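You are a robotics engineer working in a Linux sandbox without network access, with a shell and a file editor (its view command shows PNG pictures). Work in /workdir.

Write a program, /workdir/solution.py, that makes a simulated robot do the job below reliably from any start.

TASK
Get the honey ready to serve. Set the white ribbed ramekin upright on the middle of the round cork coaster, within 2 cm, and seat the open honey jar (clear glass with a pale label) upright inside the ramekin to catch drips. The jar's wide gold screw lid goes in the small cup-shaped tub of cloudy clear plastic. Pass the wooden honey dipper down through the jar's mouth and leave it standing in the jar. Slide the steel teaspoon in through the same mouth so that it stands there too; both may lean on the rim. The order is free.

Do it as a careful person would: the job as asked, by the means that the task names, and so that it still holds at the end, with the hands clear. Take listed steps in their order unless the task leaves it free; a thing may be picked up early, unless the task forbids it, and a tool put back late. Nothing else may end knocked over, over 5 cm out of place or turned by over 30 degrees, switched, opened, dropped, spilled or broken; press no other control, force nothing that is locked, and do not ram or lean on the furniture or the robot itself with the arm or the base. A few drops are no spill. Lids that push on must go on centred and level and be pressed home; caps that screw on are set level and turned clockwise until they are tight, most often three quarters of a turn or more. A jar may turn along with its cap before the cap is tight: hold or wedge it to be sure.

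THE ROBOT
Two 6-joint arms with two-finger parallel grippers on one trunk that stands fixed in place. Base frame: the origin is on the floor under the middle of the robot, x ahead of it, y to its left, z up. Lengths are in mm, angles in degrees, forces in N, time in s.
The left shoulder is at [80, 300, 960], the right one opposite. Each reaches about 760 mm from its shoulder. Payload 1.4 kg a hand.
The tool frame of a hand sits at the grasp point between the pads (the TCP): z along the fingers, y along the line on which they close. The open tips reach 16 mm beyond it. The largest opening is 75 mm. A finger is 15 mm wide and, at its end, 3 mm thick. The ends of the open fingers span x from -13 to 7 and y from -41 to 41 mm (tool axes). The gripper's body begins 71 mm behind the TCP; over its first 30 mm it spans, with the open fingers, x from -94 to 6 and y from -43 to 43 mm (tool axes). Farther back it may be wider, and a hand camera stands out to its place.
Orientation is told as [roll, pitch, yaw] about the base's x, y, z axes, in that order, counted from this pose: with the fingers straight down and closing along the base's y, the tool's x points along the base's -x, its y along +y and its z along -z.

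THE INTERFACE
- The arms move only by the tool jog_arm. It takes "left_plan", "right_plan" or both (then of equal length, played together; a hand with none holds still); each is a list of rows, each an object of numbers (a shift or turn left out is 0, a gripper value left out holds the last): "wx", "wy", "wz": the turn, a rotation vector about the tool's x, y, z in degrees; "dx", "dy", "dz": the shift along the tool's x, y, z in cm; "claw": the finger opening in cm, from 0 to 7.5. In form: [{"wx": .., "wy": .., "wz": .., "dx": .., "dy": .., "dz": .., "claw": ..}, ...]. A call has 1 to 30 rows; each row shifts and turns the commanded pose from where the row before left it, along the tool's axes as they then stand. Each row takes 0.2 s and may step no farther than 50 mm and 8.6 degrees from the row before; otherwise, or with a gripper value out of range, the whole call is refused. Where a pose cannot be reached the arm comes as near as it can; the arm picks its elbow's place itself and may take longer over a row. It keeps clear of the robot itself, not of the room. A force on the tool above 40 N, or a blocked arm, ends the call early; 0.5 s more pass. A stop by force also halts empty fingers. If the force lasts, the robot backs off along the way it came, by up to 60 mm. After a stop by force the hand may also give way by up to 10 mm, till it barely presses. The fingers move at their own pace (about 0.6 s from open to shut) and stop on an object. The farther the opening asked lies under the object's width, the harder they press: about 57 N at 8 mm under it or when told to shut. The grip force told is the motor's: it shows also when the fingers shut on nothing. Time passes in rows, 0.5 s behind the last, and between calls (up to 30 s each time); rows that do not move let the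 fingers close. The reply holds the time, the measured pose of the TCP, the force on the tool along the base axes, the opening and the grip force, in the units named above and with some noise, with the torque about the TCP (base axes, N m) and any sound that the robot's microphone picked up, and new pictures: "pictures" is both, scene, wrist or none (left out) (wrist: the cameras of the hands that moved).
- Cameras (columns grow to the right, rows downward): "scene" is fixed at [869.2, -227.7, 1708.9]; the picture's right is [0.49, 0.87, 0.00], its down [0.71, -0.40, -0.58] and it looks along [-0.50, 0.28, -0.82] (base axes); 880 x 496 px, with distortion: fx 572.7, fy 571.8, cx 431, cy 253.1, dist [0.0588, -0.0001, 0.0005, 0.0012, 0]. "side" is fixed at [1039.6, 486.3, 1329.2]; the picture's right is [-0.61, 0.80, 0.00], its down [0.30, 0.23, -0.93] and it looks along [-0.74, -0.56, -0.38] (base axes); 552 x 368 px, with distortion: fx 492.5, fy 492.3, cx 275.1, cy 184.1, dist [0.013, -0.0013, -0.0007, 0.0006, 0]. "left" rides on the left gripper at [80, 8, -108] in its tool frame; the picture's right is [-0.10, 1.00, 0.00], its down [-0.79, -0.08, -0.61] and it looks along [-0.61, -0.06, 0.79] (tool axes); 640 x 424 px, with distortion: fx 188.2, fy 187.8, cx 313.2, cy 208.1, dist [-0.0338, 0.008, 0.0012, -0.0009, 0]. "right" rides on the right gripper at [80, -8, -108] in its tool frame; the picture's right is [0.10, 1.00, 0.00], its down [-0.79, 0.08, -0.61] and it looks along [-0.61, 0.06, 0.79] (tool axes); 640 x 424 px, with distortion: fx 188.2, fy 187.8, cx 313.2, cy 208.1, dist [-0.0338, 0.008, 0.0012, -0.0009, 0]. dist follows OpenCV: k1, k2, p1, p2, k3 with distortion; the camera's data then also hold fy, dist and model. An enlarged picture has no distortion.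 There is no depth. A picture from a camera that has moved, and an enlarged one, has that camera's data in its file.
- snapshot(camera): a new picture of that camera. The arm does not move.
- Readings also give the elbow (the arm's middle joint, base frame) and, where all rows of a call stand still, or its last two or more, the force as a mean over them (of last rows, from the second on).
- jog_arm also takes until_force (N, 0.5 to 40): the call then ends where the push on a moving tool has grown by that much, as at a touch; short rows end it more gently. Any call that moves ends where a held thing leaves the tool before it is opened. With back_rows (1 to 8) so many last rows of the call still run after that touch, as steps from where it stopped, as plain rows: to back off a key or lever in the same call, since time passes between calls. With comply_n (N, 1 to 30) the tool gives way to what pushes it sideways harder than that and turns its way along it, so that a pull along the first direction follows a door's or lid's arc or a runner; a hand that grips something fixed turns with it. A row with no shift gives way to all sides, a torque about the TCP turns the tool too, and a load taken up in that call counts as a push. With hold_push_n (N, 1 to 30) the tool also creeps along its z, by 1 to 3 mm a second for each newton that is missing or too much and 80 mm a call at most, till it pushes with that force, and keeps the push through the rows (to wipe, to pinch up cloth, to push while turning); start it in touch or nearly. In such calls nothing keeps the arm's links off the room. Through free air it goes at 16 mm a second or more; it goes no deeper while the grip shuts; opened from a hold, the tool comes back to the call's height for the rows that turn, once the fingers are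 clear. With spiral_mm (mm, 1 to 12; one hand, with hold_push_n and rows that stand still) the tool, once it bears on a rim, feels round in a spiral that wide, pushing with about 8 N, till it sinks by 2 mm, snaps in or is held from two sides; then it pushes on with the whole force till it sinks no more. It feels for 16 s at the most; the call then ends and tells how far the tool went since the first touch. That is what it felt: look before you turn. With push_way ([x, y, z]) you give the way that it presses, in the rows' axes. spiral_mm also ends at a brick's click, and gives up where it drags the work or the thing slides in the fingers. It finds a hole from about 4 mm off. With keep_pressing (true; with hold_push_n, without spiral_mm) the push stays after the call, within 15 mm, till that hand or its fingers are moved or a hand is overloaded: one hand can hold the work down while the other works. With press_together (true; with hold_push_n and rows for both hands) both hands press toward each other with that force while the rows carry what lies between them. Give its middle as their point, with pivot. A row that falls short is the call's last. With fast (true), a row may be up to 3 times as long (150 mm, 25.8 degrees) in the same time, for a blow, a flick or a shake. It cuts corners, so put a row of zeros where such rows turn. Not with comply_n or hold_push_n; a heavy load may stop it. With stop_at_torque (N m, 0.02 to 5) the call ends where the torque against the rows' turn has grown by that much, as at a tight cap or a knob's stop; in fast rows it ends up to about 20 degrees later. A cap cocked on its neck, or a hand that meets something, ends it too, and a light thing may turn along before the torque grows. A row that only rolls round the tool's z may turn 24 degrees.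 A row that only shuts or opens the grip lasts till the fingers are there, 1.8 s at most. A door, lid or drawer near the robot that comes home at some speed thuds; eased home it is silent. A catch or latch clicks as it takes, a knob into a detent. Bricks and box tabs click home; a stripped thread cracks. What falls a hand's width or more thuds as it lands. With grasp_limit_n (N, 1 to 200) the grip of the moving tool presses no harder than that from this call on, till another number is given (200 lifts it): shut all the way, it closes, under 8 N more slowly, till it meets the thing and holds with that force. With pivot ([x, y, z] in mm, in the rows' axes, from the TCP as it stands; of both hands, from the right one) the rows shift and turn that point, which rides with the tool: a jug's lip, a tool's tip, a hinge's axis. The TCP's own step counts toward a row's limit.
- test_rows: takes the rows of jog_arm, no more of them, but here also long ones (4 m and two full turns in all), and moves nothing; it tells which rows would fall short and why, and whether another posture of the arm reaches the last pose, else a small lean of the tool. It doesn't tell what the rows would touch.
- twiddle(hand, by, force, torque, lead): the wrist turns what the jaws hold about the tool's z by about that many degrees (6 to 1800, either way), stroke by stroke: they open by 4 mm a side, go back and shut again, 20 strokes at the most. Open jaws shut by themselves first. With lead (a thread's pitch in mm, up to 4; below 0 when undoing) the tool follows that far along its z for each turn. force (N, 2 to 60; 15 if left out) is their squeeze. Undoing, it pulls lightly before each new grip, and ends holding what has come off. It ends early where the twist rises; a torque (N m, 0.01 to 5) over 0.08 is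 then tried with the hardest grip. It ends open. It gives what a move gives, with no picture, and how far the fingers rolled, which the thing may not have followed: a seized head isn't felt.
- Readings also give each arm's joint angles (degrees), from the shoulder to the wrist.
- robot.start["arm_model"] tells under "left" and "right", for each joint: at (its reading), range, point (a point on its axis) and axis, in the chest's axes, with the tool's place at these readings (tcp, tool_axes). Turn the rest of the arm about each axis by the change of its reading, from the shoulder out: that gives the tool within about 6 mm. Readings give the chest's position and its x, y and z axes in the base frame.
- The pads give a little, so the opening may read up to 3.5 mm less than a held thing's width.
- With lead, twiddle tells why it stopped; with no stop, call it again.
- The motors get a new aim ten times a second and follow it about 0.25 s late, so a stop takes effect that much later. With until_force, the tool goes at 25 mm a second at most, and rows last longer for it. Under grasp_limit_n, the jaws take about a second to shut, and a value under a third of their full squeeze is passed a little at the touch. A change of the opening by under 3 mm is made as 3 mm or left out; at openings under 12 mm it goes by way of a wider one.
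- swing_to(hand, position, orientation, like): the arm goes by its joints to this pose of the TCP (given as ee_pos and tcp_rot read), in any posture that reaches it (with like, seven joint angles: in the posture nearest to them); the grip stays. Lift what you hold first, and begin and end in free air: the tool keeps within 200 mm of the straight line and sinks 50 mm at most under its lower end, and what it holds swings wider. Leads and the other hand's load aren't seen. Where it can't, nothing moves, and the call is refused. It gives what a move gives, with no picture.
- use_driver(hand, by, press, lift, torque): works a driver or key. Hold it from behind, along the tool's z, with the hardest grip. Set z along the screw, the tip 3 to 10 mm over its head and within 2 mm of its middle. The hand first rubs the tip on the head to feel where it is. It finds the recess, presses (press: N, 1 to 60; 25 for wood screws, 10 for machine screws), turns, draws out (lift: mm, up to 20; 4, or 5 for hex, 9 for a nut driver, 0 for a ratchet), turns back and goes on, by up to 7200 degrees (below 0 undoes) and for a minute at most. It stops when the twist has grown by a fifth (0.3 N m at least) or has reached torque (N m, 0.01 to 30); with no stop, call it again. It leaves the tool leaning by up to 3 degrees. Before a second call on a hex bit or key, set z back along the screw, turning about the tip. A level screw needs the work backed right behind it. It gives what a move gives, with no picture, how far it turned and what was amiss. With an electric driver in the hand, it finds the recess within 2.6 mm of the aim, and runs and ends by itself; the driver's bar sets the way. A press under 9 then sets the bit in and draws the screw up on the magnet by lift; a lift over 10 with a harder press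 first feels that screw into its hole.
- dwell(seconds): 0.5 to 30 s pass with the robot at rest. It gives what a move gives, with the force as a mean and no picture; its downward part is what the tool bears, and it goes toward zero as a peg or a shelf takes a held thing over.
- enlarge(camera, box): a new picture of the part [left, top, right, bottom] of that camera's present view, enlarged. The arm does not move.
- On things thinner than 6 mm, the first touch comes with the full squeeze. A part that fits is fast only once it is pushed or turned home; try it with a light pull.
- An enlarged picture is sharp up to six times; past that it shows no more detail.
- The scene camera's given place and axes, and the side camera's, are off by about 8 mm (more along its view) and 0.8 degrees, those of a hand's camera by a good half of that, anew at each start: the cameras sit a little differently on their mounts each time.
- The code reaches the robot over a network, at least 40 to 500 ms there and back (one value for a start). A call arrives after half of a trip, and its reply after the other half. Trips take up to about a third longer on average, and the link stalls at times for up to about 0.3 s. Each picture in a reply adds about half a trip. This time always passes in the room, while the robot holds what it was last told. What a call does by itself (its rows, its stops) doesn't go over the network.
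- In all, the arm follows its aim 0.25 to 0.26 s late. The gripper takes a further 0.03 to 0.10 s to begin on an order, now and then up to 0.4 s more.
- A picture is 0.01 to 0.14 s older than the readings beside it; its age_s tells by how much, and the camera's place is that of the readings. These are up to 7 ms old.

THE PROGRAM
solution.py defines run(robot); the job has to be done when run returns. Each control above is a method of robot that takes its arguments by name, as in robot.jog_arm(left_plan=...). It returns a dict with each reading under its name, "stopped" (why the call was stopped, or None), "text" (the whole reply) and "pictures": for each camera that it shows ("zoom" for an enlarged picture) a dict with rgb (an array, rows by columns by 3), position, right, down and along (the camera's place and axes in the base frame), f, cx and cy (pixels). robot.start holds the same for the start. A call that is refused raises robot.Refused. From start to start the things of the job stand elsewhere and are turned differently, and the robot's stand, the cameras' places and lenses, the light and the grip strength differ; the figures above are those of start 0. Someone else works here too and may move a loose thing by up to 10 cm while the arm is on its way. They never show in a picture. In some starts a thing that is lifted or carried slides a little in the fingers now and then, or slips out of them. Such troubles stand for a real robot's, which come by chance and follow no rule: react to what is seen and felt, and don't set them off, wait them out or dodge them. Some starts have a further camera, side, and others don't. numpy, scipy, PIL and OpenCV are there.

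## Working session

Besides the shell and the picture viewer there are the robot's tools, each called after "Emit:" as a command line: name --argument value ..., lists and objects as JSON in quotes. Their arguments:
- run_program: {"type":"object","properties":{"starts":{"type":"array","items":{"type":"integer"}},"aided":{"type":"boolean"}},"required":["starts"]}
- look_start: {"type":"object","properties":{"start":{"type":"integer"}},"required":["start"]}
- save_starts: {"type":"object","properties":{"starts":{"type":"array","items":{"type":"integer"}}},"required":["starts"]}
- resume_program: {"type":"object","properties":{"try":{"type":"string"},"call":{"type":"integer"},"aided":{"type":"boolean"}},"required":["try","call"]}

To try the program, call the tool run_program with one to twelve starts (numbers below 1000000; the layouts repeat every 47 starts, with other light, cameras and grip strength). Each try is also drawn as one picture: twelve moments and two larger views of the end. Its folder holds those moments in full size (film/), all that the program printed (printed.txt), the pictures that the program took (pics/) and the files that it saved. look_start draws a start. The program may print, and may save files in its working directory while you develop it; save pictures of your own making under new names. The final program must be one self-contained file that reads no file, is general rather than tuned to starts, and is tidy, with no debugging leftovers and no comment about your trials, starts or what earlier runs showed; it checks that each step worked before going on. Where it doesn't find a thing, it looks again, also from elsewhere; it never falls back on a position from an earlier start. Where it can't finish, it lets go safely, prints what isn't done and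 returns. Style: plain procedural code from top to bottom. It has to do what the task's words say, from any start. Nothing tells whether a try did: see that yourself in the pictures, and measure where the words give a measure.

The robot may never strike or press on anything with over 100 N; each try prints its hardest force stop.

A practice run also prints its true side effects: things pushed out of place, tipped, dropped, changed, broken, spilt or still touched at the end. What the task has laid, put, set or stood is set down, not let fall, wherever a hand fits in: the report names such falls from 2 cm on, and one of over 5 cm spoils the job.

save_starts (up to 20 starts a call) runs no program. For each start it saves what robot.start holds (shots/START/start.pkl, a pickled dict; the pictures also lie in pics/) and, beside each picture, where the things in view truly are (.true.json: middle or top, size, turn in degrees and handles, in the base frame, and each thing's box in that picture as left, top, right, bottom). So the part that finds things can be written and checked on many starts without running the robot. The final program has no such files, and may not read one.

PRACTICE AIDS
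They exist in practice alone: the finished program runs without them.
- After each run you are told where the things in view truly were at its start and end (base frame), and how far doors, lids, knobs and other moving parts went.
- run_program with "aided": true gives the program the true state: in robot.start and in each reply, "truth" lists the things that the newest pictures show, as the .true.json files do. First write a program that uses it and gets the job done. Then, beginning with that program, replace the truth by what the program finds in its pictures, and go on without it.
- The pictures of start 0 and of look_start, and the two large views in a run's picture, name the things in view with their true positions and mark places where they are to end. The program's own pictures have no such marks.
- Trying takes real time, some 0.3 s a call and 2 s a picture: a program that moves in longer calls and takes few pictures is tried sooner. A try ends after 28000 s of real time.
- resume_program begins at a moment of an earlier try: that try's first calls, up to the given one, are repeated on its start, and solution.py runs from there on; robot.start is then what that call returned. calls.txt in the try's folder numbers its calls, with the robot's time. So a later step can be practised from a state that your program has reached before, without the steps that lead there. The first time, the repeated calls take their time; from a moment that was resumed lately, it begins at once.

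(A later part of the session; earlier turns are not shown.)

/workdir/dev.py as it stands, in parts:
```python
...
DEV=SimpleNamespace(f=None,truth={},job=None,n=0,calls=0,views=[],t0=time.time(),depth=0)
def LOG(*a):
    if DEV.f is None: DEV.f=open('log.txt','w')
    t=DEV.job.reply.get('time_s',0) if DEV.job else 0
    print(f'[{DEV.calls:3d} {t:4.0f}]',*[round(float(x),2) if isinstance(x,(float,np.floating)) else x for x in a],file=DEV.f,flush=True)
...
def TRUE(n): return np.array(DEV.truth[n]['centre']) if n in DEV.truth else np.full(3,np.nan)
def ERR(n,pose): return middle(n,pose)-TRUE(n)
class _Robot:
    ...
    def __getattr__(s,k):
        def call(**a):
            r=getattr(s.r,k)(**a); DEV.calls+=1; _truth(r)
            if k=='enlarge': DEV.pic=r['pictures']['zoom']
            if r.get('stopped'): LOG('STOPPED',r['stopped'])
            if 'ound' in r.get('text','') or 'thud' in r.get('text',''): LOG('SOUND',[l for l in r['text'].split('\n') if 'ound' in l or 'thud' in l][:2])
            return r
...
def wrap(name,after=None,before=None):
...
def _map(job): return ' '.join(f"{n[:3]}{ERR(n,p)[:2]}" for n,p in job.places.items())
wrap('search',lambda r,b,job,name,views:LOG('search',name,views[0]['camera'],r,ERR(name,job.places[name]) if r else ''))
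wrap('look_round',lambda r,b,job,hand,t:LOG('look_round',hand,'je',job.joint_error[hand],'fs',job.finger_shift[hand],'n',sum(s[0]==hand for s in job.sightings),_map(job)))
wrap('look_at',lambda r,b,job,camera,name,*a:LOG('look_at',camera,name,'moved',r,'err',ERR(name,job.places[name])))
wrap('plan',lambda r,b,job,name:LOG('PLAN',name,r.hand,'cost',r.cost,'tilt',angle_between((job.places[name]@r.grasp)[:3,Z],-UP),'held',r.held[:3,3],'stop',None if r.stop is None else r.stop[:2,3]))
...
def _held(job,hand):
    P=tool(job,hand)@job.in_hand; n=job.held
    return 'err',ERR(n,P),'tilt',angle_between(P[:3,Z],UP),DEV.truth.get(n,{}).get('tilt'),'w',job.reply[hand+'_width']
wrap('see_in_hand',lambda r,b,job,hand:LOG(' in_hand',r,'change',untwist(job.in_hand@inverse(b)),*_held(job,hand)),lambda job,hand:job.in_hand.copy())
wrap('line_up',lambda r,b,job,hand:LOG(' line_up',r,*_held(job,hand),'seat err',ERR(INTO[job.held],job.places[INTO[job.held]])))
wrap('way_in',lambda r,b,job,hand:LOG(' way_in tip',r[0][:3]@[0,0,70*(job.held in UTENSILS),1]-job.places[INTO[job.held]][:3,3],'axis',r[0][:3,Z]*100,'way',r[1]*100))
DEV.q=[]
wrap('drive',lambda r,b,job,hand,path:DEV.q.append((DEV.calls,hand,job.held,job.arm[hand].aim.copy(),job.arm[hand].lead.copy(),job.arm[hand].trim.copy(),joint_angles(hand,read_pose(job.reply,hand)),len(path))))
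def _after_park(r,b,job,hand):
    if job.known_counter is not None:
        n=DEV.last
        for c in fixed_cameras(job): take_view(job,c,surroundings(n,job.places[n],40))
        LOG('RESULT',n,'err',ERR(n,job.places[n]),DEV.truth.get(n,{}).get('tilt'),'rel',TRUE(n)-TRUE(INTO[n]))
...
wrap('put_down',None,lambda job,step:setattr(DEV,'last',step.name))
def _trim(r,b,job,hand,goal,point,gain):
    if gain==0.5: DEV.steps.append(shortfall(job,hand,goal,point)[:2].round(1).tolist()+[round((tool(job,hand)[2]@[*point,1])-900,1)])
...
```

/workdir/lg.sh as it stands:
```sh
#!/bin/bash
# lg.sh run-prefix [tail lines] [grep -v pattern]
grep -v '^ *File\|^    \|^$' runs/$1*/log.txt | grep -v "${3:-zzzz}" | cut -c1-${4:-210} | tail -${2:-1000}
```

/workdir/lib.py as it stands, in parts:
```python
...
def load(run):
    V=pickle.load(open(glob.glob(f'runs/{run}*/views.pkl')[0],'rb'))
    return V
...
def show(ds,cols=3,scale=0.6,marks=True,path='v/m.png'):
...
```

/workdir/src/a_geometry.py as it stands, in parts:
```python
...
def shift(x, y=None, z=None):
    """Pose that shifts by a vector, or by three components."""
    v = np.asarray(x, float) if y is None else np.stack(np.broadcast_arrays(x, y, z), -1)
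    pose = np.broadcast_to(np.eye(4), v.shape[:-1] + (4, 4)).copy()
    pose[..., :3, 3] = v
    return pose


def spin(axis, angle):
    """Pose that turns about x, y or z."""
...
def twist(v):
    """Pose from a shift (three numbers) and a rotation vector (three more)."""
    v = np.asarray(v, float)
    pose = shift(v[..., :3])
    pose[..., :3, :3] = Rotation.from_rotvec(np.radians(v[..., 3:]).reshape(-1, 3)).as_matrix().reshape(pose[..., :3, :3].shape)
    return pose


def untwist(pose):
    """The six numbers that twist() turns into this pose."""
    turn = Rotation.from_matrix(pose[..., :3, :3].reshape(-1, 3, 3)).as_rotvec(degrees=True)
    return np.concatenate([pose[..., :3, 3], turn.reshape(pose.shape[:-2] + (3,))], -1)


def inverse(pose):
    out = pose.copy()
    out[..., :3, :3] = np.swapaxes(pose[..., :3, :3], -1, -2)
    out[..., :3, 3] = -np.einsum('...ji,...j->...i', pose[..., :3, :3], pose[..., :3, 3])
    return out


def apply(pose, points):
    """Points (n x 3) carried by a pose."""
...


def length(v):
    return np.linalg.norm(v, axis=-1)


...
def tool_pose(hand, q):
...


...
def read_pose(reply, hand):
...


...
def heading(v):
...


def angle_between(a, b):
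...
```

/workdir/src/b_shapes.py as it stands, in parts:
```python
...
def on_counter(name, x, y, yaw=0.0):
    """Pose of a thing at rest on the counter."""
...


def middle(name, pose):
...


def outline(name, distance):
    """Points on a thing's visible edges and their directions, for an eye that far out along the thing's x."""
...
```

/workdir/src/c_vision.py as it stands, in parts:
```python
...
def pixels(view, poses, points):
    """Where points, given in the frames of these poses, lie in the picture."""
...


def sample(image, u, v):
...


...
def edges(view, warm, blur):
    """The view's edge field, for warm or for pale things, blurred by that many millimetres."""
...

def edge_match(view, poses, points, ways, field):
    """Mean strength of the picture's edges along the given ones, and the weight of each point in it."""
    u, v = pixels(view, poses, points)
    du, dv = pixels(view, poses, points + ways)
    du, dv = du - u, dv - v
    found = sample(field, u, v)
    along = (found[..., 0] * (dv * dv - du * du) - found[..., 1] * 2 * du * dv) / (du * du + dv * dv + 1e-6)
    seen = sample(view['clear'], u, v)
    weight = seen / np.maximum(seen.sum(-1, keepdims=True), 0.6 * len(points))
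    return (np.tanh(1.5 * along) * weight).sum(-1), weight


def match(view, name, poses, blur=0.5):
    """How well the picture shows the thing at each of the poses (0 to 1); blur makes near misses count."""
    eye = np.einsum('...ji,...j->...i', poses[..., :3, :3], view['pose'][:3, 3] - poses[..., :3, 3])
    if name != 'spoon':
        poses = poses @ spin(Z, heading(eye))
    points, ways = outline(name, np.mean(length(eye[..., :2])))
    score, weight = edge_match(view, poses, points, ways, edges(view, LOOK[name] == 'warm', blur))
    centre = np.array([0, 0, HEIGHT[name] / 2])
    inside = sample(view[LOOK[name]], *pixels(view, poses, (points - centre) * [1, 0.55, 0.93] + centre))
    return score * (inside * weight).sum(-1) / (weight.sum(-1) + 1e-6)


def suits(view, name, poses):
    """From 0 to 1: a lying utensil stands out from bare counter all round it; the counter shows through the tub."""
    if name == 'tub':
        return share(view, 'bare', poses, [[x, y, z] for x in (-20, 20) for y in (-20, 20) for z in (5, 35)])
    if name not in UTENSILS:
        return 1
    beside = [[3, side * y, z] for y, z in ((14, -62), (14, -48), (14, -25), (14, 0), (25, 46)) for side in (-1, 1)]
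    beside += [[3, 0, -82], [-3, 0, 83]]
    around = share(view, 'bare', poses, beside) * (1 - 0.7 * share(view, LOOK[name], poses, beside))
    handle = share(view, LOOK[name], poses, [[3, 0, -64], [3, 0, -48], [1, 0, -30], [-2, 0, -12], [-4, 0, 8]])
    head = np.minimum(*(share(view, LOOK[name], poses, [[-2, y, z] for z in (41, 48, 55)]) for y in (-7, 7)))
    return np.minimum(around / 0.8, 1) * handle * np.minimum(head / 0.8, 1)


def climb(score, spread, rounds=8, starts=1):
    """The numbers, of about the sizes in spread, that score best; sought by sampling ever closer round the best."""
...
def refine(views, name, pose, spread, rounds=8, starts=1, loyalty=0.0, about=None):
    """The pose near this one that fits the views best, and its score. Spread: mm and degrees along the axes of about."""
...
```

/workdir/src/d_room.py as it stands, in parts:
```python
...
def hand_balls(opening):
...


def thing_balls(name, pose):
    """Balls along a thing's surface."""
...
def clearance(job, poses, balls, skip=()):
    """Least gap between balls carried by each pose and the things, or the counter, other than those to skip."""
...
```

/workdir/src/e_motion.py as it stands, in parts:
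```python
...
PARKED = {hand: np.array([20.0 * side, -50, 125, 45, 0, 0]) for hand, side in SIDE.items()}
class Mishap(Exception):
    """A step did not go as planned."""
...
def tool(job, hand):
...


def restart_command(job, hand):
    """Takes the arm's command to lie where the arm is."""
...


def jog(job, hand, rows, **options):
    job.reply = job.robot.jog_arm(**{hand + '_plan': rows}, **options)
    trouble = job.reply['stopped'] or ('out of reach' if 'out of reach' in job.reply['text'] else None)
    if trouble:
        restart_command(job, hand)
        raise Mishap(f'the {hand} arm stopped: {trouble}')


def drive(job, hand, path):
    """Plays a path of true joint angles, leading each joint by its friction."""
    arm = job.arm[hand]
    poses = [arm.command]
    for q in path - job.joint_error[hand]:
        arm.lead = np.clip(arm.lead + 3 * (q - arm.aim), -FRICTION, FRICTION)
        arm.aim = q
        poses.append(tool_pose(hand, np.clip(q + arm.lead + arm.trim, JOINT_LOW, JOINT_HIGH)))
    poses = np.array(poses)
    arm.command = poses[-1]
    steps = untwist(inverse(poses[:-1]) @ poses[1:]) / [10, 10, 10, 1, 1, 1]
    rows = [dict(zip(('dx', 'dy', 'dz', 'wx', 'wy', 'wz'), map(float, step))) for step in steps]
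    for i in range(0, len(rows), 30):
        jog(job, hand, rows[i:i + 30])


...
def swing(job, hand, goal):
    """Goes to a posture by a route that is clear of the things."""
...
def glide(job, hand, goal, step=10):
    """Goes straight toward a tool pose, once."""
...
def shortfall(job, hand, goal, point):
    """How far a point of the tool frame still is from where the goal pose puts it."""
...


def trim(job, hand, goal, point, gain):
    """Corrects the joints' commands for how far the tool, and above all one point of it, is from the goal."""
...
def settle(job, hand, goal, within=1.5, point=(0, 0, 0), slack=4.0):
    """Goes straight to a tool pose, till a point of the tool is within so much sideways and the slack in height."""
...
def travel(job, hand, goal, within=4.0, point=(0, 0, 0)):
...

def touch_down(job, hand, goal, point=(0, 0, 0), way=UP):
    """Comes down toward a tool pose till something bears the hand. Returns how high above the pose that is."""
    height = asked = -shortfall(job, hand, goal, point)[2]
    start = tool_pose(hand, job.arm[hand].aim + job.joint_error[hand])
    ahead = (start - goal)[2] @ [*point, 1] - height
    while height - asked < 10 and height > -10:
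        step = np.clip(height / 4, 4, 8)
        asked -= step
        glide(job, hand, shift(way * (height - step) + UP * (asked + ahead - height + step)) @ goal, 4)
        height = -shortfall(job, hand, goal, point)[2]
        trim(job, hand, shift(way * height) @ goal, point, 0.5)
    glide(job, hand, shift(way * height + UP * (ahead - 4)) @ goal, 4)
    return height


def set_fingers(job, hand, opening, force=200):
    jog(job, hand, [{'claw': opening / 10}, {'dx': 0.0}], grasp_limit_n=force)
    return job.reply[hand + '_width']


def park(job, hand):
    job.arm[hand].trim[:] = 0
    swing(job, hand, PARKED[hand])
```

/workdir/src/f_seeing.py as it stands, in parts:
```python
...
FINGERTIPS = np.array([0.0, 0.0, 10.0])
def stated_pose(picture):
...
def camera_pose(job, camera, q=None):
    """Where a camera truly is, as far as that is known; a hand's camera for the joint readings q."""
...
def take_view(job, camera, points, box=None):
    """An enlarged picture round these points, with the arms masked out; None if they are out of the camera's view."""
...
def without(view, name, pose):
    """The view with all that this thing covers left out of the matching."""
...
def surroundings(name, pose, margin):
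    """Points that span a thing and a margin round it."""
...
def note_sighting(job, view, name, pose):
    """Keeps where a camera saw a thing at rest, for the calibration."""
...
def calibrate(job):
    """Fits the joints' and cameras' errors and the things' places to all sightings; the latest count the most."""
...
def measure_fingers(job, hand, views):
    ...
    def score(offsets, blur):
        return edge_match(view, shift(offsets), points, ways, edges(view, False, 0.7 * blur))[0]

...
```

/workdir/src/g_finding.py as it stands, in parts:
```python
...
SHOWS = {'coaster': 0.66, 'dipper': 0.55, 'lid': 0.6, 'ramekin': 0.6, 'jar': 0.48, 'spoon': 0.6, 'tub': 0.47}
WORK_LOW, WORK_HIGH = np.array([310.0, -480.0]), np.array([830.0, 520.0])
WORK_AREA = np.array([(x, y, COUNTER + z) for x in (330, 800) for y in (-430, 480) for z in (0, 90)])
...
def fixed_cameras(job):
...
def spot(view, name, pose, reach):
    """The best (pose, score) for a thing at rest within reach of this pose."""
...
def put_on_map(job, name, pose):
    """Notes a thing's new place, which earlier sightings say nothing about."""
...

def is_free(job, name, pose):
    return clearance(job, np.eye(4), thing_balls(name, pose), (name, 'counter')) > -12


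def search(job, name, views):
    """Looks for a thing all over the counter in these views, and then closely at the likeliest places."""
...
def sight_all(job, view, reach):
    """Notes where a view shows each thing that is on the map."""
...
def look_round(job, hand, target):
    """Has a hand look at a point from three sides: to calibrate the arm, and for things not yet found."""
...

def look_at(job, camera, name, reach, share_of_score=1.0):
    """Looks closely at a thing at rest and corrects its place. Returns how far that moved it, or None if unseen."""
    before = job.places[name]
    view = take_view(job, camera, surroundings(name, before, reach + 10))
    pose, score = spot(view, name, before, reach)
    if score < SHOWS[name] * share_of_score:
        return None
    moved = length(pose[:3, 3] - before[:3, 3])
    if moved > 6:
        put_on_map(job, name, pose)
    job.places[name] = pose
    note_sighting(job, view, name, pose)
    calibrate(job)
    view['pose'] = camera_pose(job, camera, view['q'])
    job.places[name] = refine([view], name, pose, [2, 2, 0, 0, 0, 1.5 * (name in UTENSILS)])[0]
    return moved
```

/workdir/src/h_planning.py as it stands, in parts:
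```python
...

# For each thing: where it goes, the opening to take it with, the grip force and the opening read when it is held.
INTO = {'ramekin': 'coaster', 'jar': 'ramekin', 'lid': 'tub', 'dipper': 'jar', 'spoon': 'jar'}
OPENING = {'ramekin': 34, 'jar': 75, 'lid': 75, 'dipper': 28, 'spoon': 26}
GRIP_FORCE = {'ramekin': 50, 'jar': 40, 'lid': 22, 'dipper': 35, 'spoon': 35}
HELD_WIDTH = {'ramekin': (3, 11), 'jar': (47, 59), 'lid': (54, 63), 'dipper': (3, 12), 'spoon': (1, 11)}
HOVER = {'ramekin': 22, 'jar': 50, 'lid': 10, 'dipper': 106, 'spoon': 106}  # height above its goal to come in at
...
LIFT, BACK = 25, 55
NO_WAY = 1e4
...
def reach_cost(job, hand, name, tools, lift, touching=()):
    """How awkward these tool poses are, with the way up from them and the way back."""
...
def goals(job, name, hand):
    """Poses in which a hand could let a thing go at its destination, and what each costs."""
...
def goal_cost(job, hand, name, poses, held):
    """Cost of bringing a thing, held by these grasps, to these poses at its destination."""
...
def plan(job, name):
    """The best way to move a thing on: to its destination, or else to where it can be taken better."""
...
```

View /workdir/v/m.png

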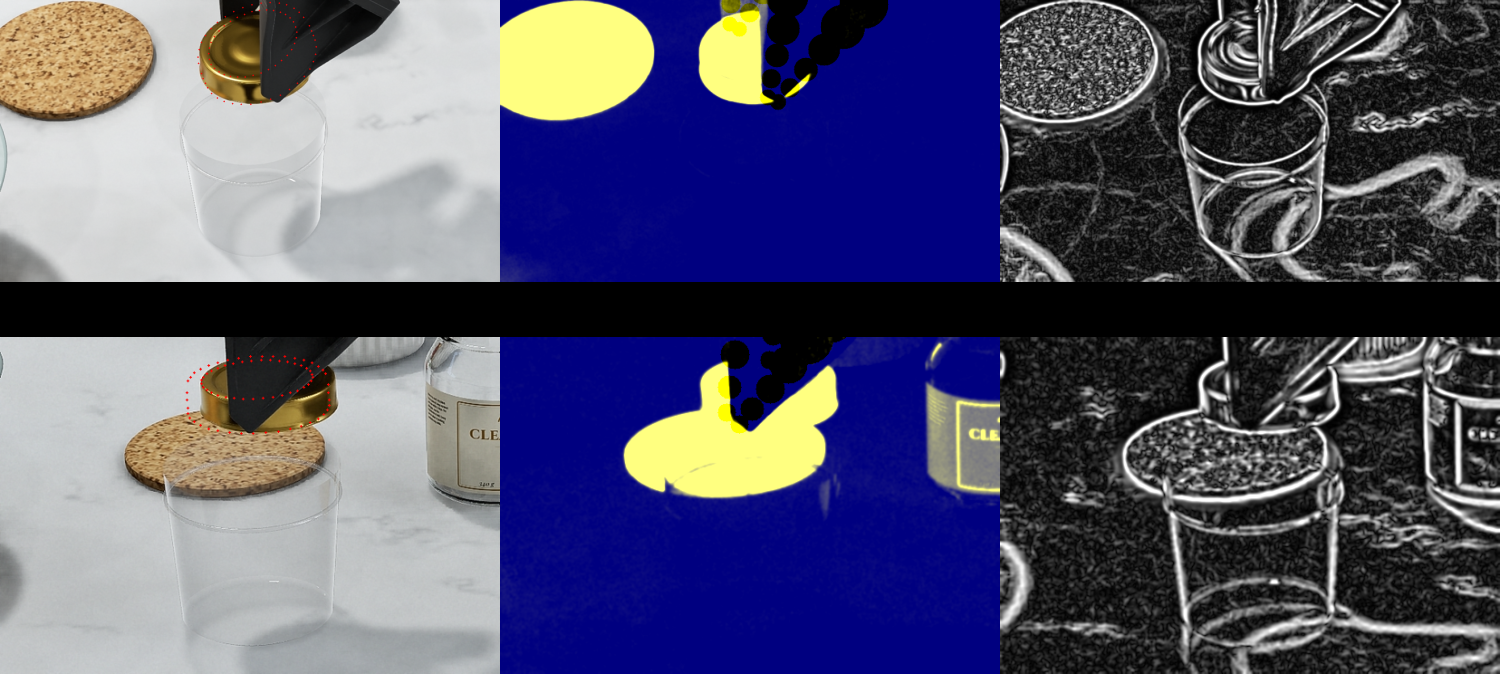

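```bash
cd /workdir; python - <<'EOF'
s=open('src/c_vision.py').read()
a=s.index("def edge_match("); b=s.index("def suits(")
s=s[:a]+'''def edge_match(view, poses, points, ways, field):
    """Mean strength of the picture's edges along the given ones, as far as these are not hidden."""
    u, v = pixels(view, poses, points)
    du, dv = pixels(view, poses, points + ways)
    du, dv = du - u, dv - v
    found, seen = sample(field, u, v), sample(view['clear'], u, v)
    along = (found[..., 0] * (dv * dv - du * du) - found[..., 1] * 2 * du * dv) / (du * du + dv * dv + 1e-6)
    return (np.tanh(1.5 * along) * seen).sum(-1) / np.maximum(seen.sum(-1), 0.6 * len(points))


def match(view, name, poses, blur=0.5):
    """How well the picture shows the thing at each of the poses (0 to 1); blur makes near misses count."""
    eye = np.einsum('...ji,...j->...i', poses[..., :3, :3], view['pose'][:3, 3] - poses[..., :3, 3])
    if name != 'spoon':
        poses = poses @ spin(Z, heading(eye))
    points, ways = outline(name, np.mean(length(eye[..., :2])))
    centre = np.array([0, 0, HEIGHT[name] / 2])
    inside = pixels(view, poses, (points - centre) * [1, 0.55, 0.93] + centre)
    seen = sample(view['clear'], *inside)
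    colour = (sample(view[LOOK[name]], *inside) * seen).sum(-1) / (seen.sum(-1) + 1e-6)
    return colour * edge_match(view, poses, points, ways, edges(view, LOOK[name] == 'warm', blur))


'''+s[b:]
open('src/c_vision.py','w').write(s)

s=open('src/f_seeing.py').read()
s=s.replace("edges(view, False, 0.7 * blur))[0]","edges(view, False, 0.7 * blur))")
open('src/f_seeing.py','w').write(s)

s=open('src/e_motion.py').read()
a=s.index("def jog("); b=s.index("def drive(")
s=s[:a]+'''def jog(job, hand, rows, **options):
    job.reply = job.robot.jog_arm(**{hand + '_plan': rows}, **options)
    off = untwist(inverse(job.arm[hand].command) @ read_pose(job.reply, hand))
    if job.reply['stopped'] or length(off[:3]) > 45 or length(off[3:]) > 10:
        restart_command(job, hand)
        raise Mishap(f"the {hand} arm stopped: {job.reply['stopped'] or 'it cannot follow'}")


'''+s[b:]
s=s.replace('''    arm.command = poses[-1]
    steps =''','''    steps =''').replace('''        jog(job, hand, rows[i:i + 30])
''','''        arm.command = poses[min(i + 30, len(rows))]
        jog(job, hand, rows[i:i + 30])
''')
a=s.index("def touch_down("); b=s.index("def set_fingers")
s=s[:a]+'''def touch_down(job, hand, goal, point=(0, 0, 0), way=UP):
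    """Comes down toward a tool pose till something bears the hand. Returns how high above the pose that is."""
    height, lag = -shortfall(job, hand, goal, point)[2], 0
    ahead = (tool_pose(hand, job.arm[hand].aim + job.joint_error[hand]) - goal)[2] @ [*point, 1] - height
    while lag < 10 and height > -12:
        step = np.clip(height / 4, 4, 8)
        glide(job, hand, shift(way * (height - step) + UP * (ahead - lag)) @ goal, 4)
        sunk = height + shortfall(job, hand, goal, point)[2]
        height, lag = height - sunk, lag + step - sunk
        if sunk > 0.4 * step:
            trim(job, hand, shift(way * height) @ goal, point, 0.5)
    return height


'''+s[b:]
s=s.replace('''    swing(job, hand, PARKED[hand])
''','''    swing(job, hand, PARKED[hand])
    job.robot.swing_to(hand=hand, position=job.reply[hand + '_ee_pos'], orientation=job.reply[hand + '_tcp_rot'],
                       like=job.reply[hand + '_joint angles'])  # makes the command known again
    restart_command(job, hand)
''')
open('src/e_motion.py','w').write(s)

s=open('src/g_finding.py').read()
s=s.replace('''def is_free(job, name, pose):
    return clearance''','''def forget(job, name):
    job.places.pop(name, None)
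    job.mark.pop(name, None)
    job.done.discard(name)


def is_free(job, name, pose):
    """Whether a thing can be at this place: no other is there, and no close look has shown it to be empty."""
    if any(other == name and length(place - pose[:3, 3]) < 15 for other, place in job.empty):
        return False
    return clearance''')
a=s.index("def look_at(")
s=s[:a]+'''def look_at(job, camera, name, reach):
    """Looks closely at a thing at rest and corrects its place. Returns how far that moved it, or None if unseen."""
    before = job.places[name]
    view = take_view(job, camera, surroundings(name, before, reach + 10))
    if view and name == 'coaster' and 'ramekin' in job.done:
        view = without(view, 'ramekin', job.places['ramekin'])
    pose, score = spot(view, name, before, reach)
    if score < 0.7 * SHOWS[name]:
        return None
    moved = length(pose[:3, 3] - before[:3, 3])
    if moved > 8:
        put_on_map(job, name, pose)
    if camera in SIDE or name not in job.mark:
        job.places[name] = pose
        note_sighting(job, view, name, pose)
        calibrate(job)
        view['pose'] = camera_pose(job, camera, view['q'])
        job.places[name] = refine([view], name, pose, [3, 3, 0, 0, 0, 1.5 * (name in UTENSILS)])[0]
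    return moved


def standing_poses(jar, name):
    """The ways in which a utensil can stand in the jar."""
    feet = [(0, 0)] + [(r * np.cos(a), r * np.sin(a)) for r in (7, 14, 21) for a in np.arange(0, 2 * np.pi, 7 / r)]
    foot, side = np.array(feet)[:, None], np.radians(np.arange(0, 360, 8))[:, None]
    across = 20 * np.hstack([np.cos(side), np.sin(side)]) - foot
    poses = shift(foot[..., 0], foot[..., 1], FLOOR['jar'] + 1) @ spin(Z, heading(across))
    poses = poses @ spin(Y, 180 + np.degrees(np.arctan2(length(across), 90))) @ shift(0, 0, -70)
    return (jar @ poses[..., None, :, :] @ spin(Z, np.arange(0, 360, 45 if name == 'spoon' else 360))).reshape(-1, 4, 4)


def is_home(job, name):
    """Whether the fixed cameras show a thing at its destination; if so, the map gets its pose there."""
    if INTO[name] not in job.places:
        return False
    seat = job.places[INTO[name]]
    pose = shift(UP * (74 if name in UTENSILS else FLOOR[INTO[name]])) @ seat
    views = [view for camera in fixed_cameras(job) if (view := take_view(job, camera, surroundings(name, pose, 50)))]
    if name in UTENSILS:
        poses = standing_poses(seat, name)
        pose = poses[sum(match(view, name, poses, 1.5) for view in views).argmax()]
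    spread = {'ramekin': [6, 6, 0, 0, 0, 0], 'jar': [3, 3, 0, 0, 0, 0], 'lid': [3, 3, 6, 10, 10, 0]}.get(name, [2, 2, 1, 2, 2, 8])
    pose, score = refine(views, name, pose, spread, 10, 3, 0.004)
    if score > SHOWS_AT_HOME[name] and length((middle(name, pose) - seat[:3, 3])[:2]) < OFF_CENTRE[name]:
        if name not in job.done or name not in job.mark or length((pose - job.places[name])[:3, 3]) > 4:
            put_on_map(job, name, pose)
        return True
    return False
'''
s=s.replace("WORK_LOW, WORK_HIGH =","""SHOWS_AT_HOME = {'ramekin': 0.4, 'jar': 0.3, 'lid': 0.2, 'dipper': 0.2, 'spoon': 0.1}
OFF_CENTRE = {'ramekin': 13, 'jar': 8, 'lid': 18, 'dipper': 25, 'spoon': 25}
INTO = {'ramekin': 'coaster', 'jar': 'ramekin', 'lid': 'tub', 'dipper': 'jar', 'spoon': 'jar'}
WORK_LOW, WORK_HIGH =""")
open('src/g_finding.py','w').write(s)

s=open('src/h_planning.py').read()
s=s.replace("""# For each thing: where it goes, the opening to take it with, the grip force and the opening read when it is held.
INTO = {'ramekin': 'coaster', 'jar': 'ramekin', 'lid': 'tub', 'dipper': 'jar', 'spoon': 'jar'}
""","# For each thing: the opening to take it with, the grip force and the opening read when it is held.\n")
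open('src/h_planning.py','w').write(s)
EOF
cat > src/i_handling.py <<'EOF'


# ---------------------------------------------------------------- picking up and putting down

NOSE = {name: [0, 0, 60 * (name in UTENSILS), 1] for name in INTO}  # the part that goes in first
JAR_INSIDE = np.array([(4, 32), (62, 32), (78, 25.5), (84, 24), (96, 24), (99, 60)]).T  # height and radius
UTENSIL_BALLS = {
    'dipper': np.array([(0, 0, z, r) for r, z in WALLS['dipper'][:-2]] + [(0, 0, z, 4) for z in (-46, -14, 3)]),
    'spoon': np.array([(x, side * r, z, 1) for x, (r, z) in zip(SPOON_ARCH, WALLS['spoon']) for side in (-1, 1)]
                      + [(2, 0, 38, 4), (3, 0, 48, 4), (1, 0, 58, 4)]),
}


def holds(job, hand):
    return job.held is not None and HELD_WIDTH[job.held][0] < job.reply[hand + '_width'] < HELD_WIDTH[job.held][1]


def tip_height(pose, opening):
    """Height of the lowest fingertip corner above the counter."""
    return apply(pose, np.array([(x, y * opening / 2, 16) for x in (-8, 6) for y in (-1, 1)]))[:, 2].min() - COUNTER


def see_in_hand(job, hand):
    """Makes sure that the thing is still held; the hand's own camera tells how a utensil sits in the fingers."""
    if not holds(job, hand):
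        raise Mishap(f'the {job.held} is not in the fingers')
    if job.held in UTENSILS:
        pose = tool(job, hand)
        view = take_view(job, hand, surroundings(job.held, pose @ job.in_hand, 40))
        seen, score = refine([view], job.held, pose @ job.in_hand, [5, 1.5, 3, 5, 10, 3], 12, 3, 0.004, pose @ shift(FINGERTIPS))
        if score > 0.4:
            job.in_hand = inverse(pose) @ seen


def pick_up(job, step):
    name, hand = step.name, step.hand
    set_fingers(job, hand, OPENING[name])
    for _ in range(3):
        travel(job, hand, job.places[name] @ step.grasp @ shift(0, 0, -BACK))
        moved = look_at(job, hand, name, 40)
        if moved is None:
            job.empty.append((name, job.places[name][:3, 3]))
            forget(job, name)
        if moved is None or moved > 25:
            raise Mishap(f'the {name} is no longer where it was')
        if moved < 8:
            break
    goal = job.places[name] @ step.grasp
    if name in ('ramekin', 'jar'):
        settle(job, hand, goal @ shift(0, 0, -35), 2.5)
        settle(job, hand, goal, 2.0, slack=2.5)
    else:  # flat things are taken with the fingertips on the counter
        goal = shift(-UP * tip_height(goal, OPENING[name])) @ goal
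        settle(job, hand, shift(UP * 22) @ goal, 1.5, FINGERTIPS)
        if touch_down(job, hand, goal, FINGERTIPS) > 8:
            raise Mishap(f'the fingers met something above the {name}')
    set_fingers(job, hand, 0, GRIP_FORCE[name])
    job.held, job.taken_at = name, tool(job, hand)
    job.in_hand = inverse(job.taken_at) @ job.places[name]
    if not holds(job, hand):
        raise Mishap(f'the fingers missed the {name}')
    settle(job, hand, shift(UP * LIFT) @ job.taken_at, 6)
    see_in_hand(job, hand)


def let_go(job, hand, opening):
    """Eases off, opens the fingers and backs away."""
    glide(job, hand, shift(UP * -3) @ tool(job, hand))
    if job.held in job.places:
        put_on_map(job, job.held, tool(job, hand) @ job.in_hand)
    job.held = None
    for _ in range(3):
        width = set_fingers(job, hand, opening)
        if width > opening - 4:
            break
        set_fingers(job, hand, max(width - 4, 0), 5)  # caught inside a rim
        settle(job, hand, shift(UP * 12) @ tool(job, hand), 5)
    settle(job, hand, tool(job, hand) @ shift(0, 0, -BACK), 10)


def set_down(job, hand, goal):
    """Puts the held thing on the counter, with the hand in this pose."""
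    name = job.held
    travel(job, hand, shift(UP * LIFT) @ goal)
    touch_down(job, hand, goal)
    let_go(job, hand, OPENING[name])
    put_on_map(job, name, on_counter(name, *job.places[name][:2, 3], heading(job.places[name][:3, Z]) * (name in UTENSILS)))


def line_up(job, hand):
    """Corrects where the held thing hangs from how the fixed cameras see it over its destination. Returns by how much."""
    name, seat = job.held, INTO[job.held]
    pose, views = tool(job, hand) @ job.in_hand, []
    for camera in fixed_cameras(job):
        view = take_view(job, camera, np.concatenate([surroundings(name, pose, 25), surroundings(seat, job.places[seat], 25)]))
        there, score = spot(view and without(view, name, pose), seat, job.places[seat], 12)
        if score > 0.55 * SHOWS[seat]:
            views.append({**view, 'pose': shift((job.places[seat] - there)[:3, 3]) @ view['pose']})
    if not views:
        raise Mishap(f'the {seat} is no longer where it was')
    seen, score = refine(views, name, pose, [6, 6, 1.2 * len(views), 3, 3, 3], 12, 3, 0.005)
    if score < 0.25:
        raise Mishap(f'the {name} does not show over the {seat}')
    job.in_hand = inverse(tool(job, hand)) @ seen
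    return length((seen - pose)[:3] @ NOSE[name])


def way_in(job, hand):
    """The pose in which to let the held thing go at its destination, and the slope of the way to it."""
    name, held = job.held, inverse(job.in_hand)
    poses, extra = goals(job, name, hand)
    cost = goal_cost(job, hand, name, poses, held[None])[:, 0] + extra
    if cost.min() >= NO_WAY:
        raise Mishap(f'the {name} cannot be brought to its place as it is held')
    pose = poses[cost.argmin()]
    if name not in UTENSILS:
        return pose, UP
    tip, balls = shift(pose[:3] @ [0, 0, 70, 1]), UTENSIL_BALLS[name]
    others = ('counter', *(other for other in job.places if other == name or other not in UTENSILS))
    spread = np.array([10, 10, 0, 4, 4, 15, 6, 6] if name == 'spoon' else [3, 3, 0, 2, 2, 5, 3, 3])

    def path(v):
        return tip @ twist(v[..., :6]) @ inverse(tip) @ pose, pose[:3, Z] / pose[2, Z] + (v[..., [6, 7, 2]] - v[..., :3]) / 70

    def score(v, _):
        end, way = path(v)
        poses = shift(np.linspace(0, 100, 14)[:, None, None] * way) @ end
        p = apply(inverse(job.places['jar']) @ poses, balls[:, :3])
        wall = (np.interp(p[..., 2], *JAR_INSIDE) - length(p[..., :2]) - balls[:, 3]).min((0, 2))
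        other = clearance(job, poses, balls, others).min(0)
        awkward = reach_cost(job, hand, name, end @ held, HOVER[name])
        return -8 * np.exp(-wall / 3) - 4 * np.exp(-other / 3) - awkward / 5 - 0.1 * length(v / (spread + 1e-6)) ** 2

    return path(climb(score, spread, 10, 2))


def deliver(job, hand):
    """Brings the held thing to its destination and lets it go there."""
    name = job.held
    end, way = way_in(job, hand)
    above = shift(way * HOVER[name]) @ end
    travel(job, hand, shift(UP * 6) @ above @ inverse(job.in_hand))
    for _ in range(4):
        see_in_hand(job, hand)
        for _ in range(3):
            settle(job, hand, above @ inverse(job.in_hand), 2, job.in_hand[:3] @ NOSE[name])
            if line_up(job, hand) < 3:
                break
        goal, nose = end @ inverse(job.in_hand), job.in_hand[:3] @ NOSE[name]
        if name == 'lid':
            settle(job, hand, goal, 1.5, nose, 2.5)
            break
        settle(job, hand, above @ inverse(job.in_hand), 1.2, nose)
        height = touch_down(job, hand, goal, nose, way)
        see_in_hand(job, hand)
        if height < 10 and length(((tool(job, hand) @ job.in_hand - end) @ NOSE[name])[:3]) < 18:
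            break
        glide(job, hand, shift(way * HOVER[name]) @ goal)
    else:
        raise Mishap(f'the {name} does not go all the way down')
    let_go(job, hand, OPENING[name])
    job.done.add(name)


def recover(job, hand):
    """After a mishap: what is still held goes back where it was taken from, and the hand gets clear."""
    if holds(job, hand):
        set_down(job, hand, job.taken_at)
        return
    if job.held:
        forget(job, job.held)
        set_fingers(job, hand, OPENING[job.held])
        job.held = None
    if clearance(job, tool(job, hand), hand_balls(job.reply[hand + '_width'])) < 30:
        glide(job, hand, tool(job, hand) @ shift(0, 0, -BACK))
EOF
cat > src/j_job.py <<'EOF'


# ---------------------------------------------------------------- the job

ORDER = ('lid', 'ramekin', 'jar', 'dipper', 'spoon')
SECTORS = [(hand, np.array([x, SIDE[hand] * y, COUNTER])) for x, y in ((520, 250), (620, 60), (430, 60)) for hand in SIDE]
MOST_TURNS = 7  # for one thing


def new_job(robot):
    job = SimpleNamespace(robot=robot, reply=robot.start, arm={}, places={}, done=set(), empty=[], overviews=[], known_counter=None,
                          held=None, in_hand=None, taken_at=None, mark={}, marks=[], sightings=[],
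                          joint_error={hand: np.zeros(6) for hand in SIDE}, finger_shift={hand: np.zeros(3) for hand in SIDE})
    job.mount = {camera: (inverse(read_pose(robot.start, camera)) if camera in SIDE else np.eye(4)) @ stated_pose(picture)
                 for camera, picture in robot.start['pictures'].items()}
    job.camera_error = {camera: np.zeros(6) for camera in job.mount}
    return job


def get_ready(job):
    """Draws the arms back, finds the things, and calibrates cameras and arms on them."""
    for hand in SIDE:
        restart_command(job, hand)
        pose = tool(job, hand)
        glide(job, hand, shift(-35, 0, max(COUNTER + 100 - pose[2, 3], 0)) @ pose, 25)
        park(job, hand)
    job.overviews = [take_view(job, camera, WORK_AREA) for camera in fixed_cameras(job)]
    for name in SHOWS:
        search(job, name, job.overviews[:1])
    for view in job.overviews[1:]:
        sight_all(job, view, 30)
    centre = np.mean([pose[:3, 3] for pose in job.places.values()] or [[*(WORK_LOW + WORK_HIGH) / 2, COUNTER]], axis=0)
    for hand in SIDE:
        look_round(job, hand, centre + [0, 30 * SIDE[hand], 0])
    survey(job)
    footprints = [thing_balls(name, pose)[:, :2] for name, pose in job.places.items()]
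    job.known_counter = ConvexHull(np.concatenate(footprints)).equations if footprints else None


def is_ready(job, name):
    """Whether a thing's destination is in its own final place."""
    return INTO[name] in (job.done if INTO[name] in INTO else job.places)


def survey(job):
    """With the arms parked, checks that each thing is where the map has it, and looks for those that are not."""
    job.overviews = [take_view(job, camera, WORK_AREA) for camera in fixed_cameras(job)]
    for name in ('coaster', 'tub', *ORDER):
        if name in job.done:
            if is_ready(job, name) and is_home(job, name):
                continue
            forget(job, name)
        elif name in job.places and any(look_at(job, camera, name, 25) is not None for camera in fixed_cameras(job)):
            continue
        if not search(job, name, job.overviews) and name not in job.places and name in INTO:
            if is_ready(job, name) and is_home(job, name):
                job.done.add(name)
    for hand, target in SECTORS:
        if len(job.places) < len(SHOWS):
            look_round(job, hand, target)


def next_step(job, turns):
    """A plan for the first thing that can be moved on; one that keeps failing waits for the others."""
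    for name in sorted(ORDER, key=lambda name: turns[name] // 4):
        if name in job.places and name not in job.done and is_ready(job, name) and turns[name] < MOST_TURNS:
            step = plan(job, name)
            if step.cost < NO_WAY:
                turns[name] += 1
                return step
    return None


def carry_out(job, step):
    try:
        pick_up(job, step)
        if step.stop is None:
            deliver(job, step.hand)
        else:
            set_down(job, step.hand, step.stop @ step.held)
    except Mishap as mishap:
        print(f'Trying again: {mishap}.')
        recover(job, step.hand)
    park(job, step.hand)


def run(robot):
    job, turns = new_job(robot), dict.fromkeys(ORDER, 0)
    get_ready(job)
    while step := next_step(job, turns):
        carry_out(job, step)
        survey(job)
    for name in ORDER:
        if name not in job.done:
            print(f'Not done: the {name} is not at the {INTO[name]}.')
EOF
python - <<'EOF'
s=open('/workdir/dev.py').read()
a=s.index("def _after_park"); b=s.index("def _trim")
s=s[:a]+s[b:]
a=s.index("wrap('see_in_hand'"); b=s.index("wrap('way_in'")
s=s[:a]+'''DEV.score=0
def _sc(r,b,*a,**k): DEV.score=r[1]
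wrap('refine',_sc)
def _spot(r,b,view,name,*a): DEV.spots.append(f'{name[:3]}{r[1]:.2f}')
DEV.spots=[]; wrap('spot',_spot)
wrap('see_in_hand',lambda r,b,job,hand:LOG(' in_hand',DEV.score,'change',untwist(inverse(b)@job.in_hand),*_held(job,hand)) if job.held in UTENSILS else None,lambda job,hand:job.in_hand.copy())
def _lu(r,b,job,hand):
    P=tool(job,hand)@job.in_hand; n=job.held
    LOG(' line_up',r,'score',DEV.score,*DEV.spots[-len(fixed_cameras(job)):],'relerr',ERR(n,P)-ERR(INTO[n],job.places[INTO[n]]),'tilt',angle_between(P[:3,Z],UP),DEV.truth.get(n,{}).get('tilt'))
wrap('line_up',_lu)
wrap('is_home',lambda r,b,job,n:LOG('home',n,r,DEV.score,'relerr',ERR(n,job.places[n])-ERR(INTO[n],job.places[INTO[n]]) if r else '','true rel',TRUE(n)-TRUE(INTO[n]),DEV.truth.get(n,{}).get('tilt')))
_print=print
def print(*a,**k):
    if 'file' not in k: LOG('PRINT',*a)
    _print(*a,**k)
'''+s[b:]
s=s.replace("lambda r,b,job,camera,name,*a:LOG('look_at',camera,name,'moved',r,'err',ERR(name,job.places[name]))","lambda r,b,job,camera,name,*a:LOG('look_at',camera,name,DEV.spots[-1],'moved',r,'err',ERR(name,job.places[name]))")
s=s.replace("LOG('search',name,views[0]['camera'],r,","LOG('search',name,views[0]['camera'],r,DEV.spots[-1:],")
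s=s.replace("            if r.get('stopped')","            if 'out of reach' in r.get('text',''): LOG('REACH',[l[-60:] for l in r['text'].split('\\n') if 'out of reach' in l])\n            if r.get('stopped')")
open('/workdir/dev.py','w').write(s)
EOF
./mk.sh
```

```text
(no output)
```

Emit:
run_program --starts '[0,9,5,7]' --aided true

```text
start 0: the program ran to its end; ended at 310 s after 267 calls; force stops 0; side effects: none; picture: runs/022_start0/film.png
truly, at the start (base frame, mm): ramekin middle [545.0, -221.0, 923.0], turned -89.0 degrees; coaster middle [589.0, -43.0, 903.0], turned 84.0 degrees; honey jar middle [467.0, 15.0, 948.0], turned 106.0 degrees; lid middle [460.0, 110.0, 907.0], turned -90.0 degrees; clear plastic tub middle [621.0, 129.0, 936.0], turned 76.0 degrees; honey dipper middle [451.0, -108.0, 912.0], turned 179.0 degrees; honey jar top [467.0, 15.0, 904.0], turned 106.0 degrees; teaspoon middle [547.0, 266.0, 907.0], turned 125.0 degrees; parsley sprig middle [662.0, -378.0, 909.0], turned 94.0 degrees; parsley sprig middle [712.0, -335.0, 909.0], turned 86.0 degrees
truly, at the end (base frame, mm): ramekin middle [545.0, -221.0, 923.0], turned -89.0 degrees; coaster middle [589.0, -43.0, 903.0], turned 84.0 degrees; honey jar middle [467.0, 15.0, 948.0], turned 106.0 degrees; lid middle [641.0, 117.0, 911.0], turned -83.0 degrees; clear plastic tub middle [641.0, 117.0, 936.0], turned 72.0 degrees; honey dipper middle [451.0, -108.0, 912.0], turned 179.0 degrees; honey jar top [467.0, 15.0, 904.0], turned 106.0 degrees; teaspoon middle [547.0, 266.0, 907.0], turned 125.0 degrees; parsley sprig middle [662.0, -378.0, 909.0], turned 94.0 degrees
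Trying again: the fingers missed the lid.
Trying again: the fingers missed the lid.
Trying again: the fingers missed the lid.
Trying again: the fingers missed the lid.
Trying again: the fingers missed the lid.
Trying again: the fingers missed the lid.
Not done: the lid is not at the tub.
Not done: the ramekin is not at the coaster.
Not done: the jar is not at the ramekin.
Not done: the dipper is not at the jar.
Not done: the spoon is not at the jar.

start 9: the program ran to its end; ended at 756 s after 641 calls; force stops 0; side effects: none; picture: runs/022_start9/film.png
truly, at the start (base frame, mm): ramekin middle [551.0, -189.0, 923.0], turned 0.0 degrees; coaster middle [623.0, -37.0, 903.0], turned -6.0 degrees; honey jar middle [491.0, 10.0, 948.0], turned -165.0 degrees; lid middle [460.0, 110.0, 907.0], turned -90.0 degrees; clear plastic tub middle [612.0, 135.0, 936.0], turned 39.0 degrees; honey dipper middle [441.0, -260.0, 912.0], turned -68.0 degrees; honey jar top [491.0, 10.0, 904.0], turned -165.0 degrees; teaspoon middle [478.0, 288.0, 907.0], turned 40.0 degrees; parsley sprig middle [662.0, -378.0, 909.0], turned 94.0 degrees; parsley sprig middle [712.0, -335.0, 909.0], turned 86.0 degrees
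truly, at the end (base frame, mm): ramekin middle [630.0, -37.0, 929.0], turned 16.0 degrees; coaster middle [623.0, -37.0, 903.0], turned -6.0 degrees; honey jar middle [627.0, -38.0, 962.0], turned 170.0 degrees; lid middle [613.0, 136.0, 912.0], turned -95.0 degrees; clear plastic tub middle [613.0, 136.0, 936.0], turned 39.0 degrees; honey dipper middle [623.0, -49.0, 984.0], turned -1.0 degrees; honey jar top [627.0, -38.0, 918.0], turned 170.0 degrees; teaspoon middle [614.0, -28.0, 986.0], turned -28.0 degrees; parsley sprig middle [662.0, -378.0, 909.0], turned 94.0 degrees
Trying again: the left arm cannot reach there.
Trying again: the left arm cannot reach there.

start 5: the program ran to its end; ended at 329 s after 314 calls; force stops 0; side effects: honey jar tipped; honey jar was dropped, not set down; picture: runs/022_start5/film.png
truly, at the start (base frame, mm): ramekin middle [582.0, -197.0, 923.0], turned 49.0 degrees; coaster middle [616.0, -34.0, 903.0], turned 129.0 degrees; honey jar middle [452.0, -33.0, 948.0], turned 1.0 degrees; lid middle [460.0, 110.0, 907.0], turned -90.0 degrees; clear plastic tub middle [570.0, 110.0, 936.0], turned 72.0 degrees; honey dipper middle [441.0, -240.0, 912.0], turned -108.0 degrees; honey jar top [452.0, -33.0, 904.0], turned 1.0 degrees; teaspoon middle [522.0, 363.0, 907.0], turned 57.0 degrees; parsley sprig middle [662.0, -378.0, 909.0], turned 94.0 degrees; parsley sprig middle [712.0, -335.0, 909.0], turned 86.0 degrees
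truly, at the end (base frame, mm): ramekin middle [619.0, -34.0, 929.0], turned 76.0 degrees; coaster middle [616.0, -34.0, 903.0], turned 129.0 degrees; honey jar middle [448.0, 40.0, 935.0], turned 38.0 degrees; lid middle [570.0, 110.0, 911.0], turned -83.0 degrees; clear plastic tub middle [570.0, 110.0, 936.0], turned 72.0 degrees; honey dipper middle [441.0, -240.0, 912.0], turned -108.0 degrees; honey jar top [475.0, 6.0, 935.0], turned 38.0 degrees; teaspoon middle [522.0, 363.0, 907.0], turned 57.0 degrees; parsley sprig middle [662.0, -378.0, 909.0], turned 94.0 degrees
Trying again: the right arm stopped: stopped in row 8 (right hand): the held thing left the tool; the commanded pose is now the measured one.
Not done: the jar is not at the ramekin.
Not done: the dipper is not at the jar.
Not done: the spoon is not at the jar.

start 7: the program ran to its end; ended at 282 s after 254 calls; force stops 0; side effects: none; picture: runs/022_start7/film.png
truly, at the start (base frame, mm): ramekin middle [554.0, -200.0, 923.0], turned 69.0 degrees; coaster middle [602.0, -13.0, 903.0], turned -94.0 degrees; honey jar middle [419.0, 12.0, 948.0], turned 27.0 degrees; lid middle [460.0, 110.0, 907.0], turned -90.0 degrees; clear plastic tub middle [553.0, 124.0, 936.0], turned -22.0 degrees; honey dipper middle [457.0, -79.0, 912.0], turned 11.0 degrees; honey jar top [419.0, 12.0, 904.0], turned 27.0 degrees; teaspoon middle [455.0, 341.0, 907.0], turned 179.0 degrees; parsley sprig middle [662.0, -378.0, 909.0], turned 94.0 degrees; parsley sprig middle [712.0, -335.0, 909.0], turned 86.0 degrees
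truly, at the end (base frame, mm): ramekin middle [554.0, -200.0, 923.0], turned 69.0 degrees; coaster middle [602.0, -13.0, 903.0], turned -94.0 degrees; honey jar middle [419.0, 12.0, 948.0], turned 27.0 degrees; lid middle [581.0, 109.0, 911.0], turned -80.0 degrees; clear plastic tub middle [581.0, 109.0, 936.0], turned -28.0 degrees; honey dipper middle [457.0, -79.0, 912.0], turned 11.0 degrees; honey jar top [419.0, 12.0, 904.0], turned 27.0 degrees; teaspoon middle [455.0, 341.0, 907.0], turned 179.0 degrees; parsley sprig middle [662.0, -378.0, 909.0], turned 94.0 degrees
Trying again: the fingers met something above the lid.
Trying again: the fingers missed the lid.
Trying again: the fingers missed the lid.
Trying again: the fingers missed the lid.
Trying again: the fingers missed the lid.
Trying again: the fingers missed the lid.
Not done: the lid is not at the tub.
Not done: the ramekin is not at the coaster.
Not done: the jar is not at the ramekin.
Not done: the dipper is not at the jar.
Not done: the spoon is not at the jar.
```

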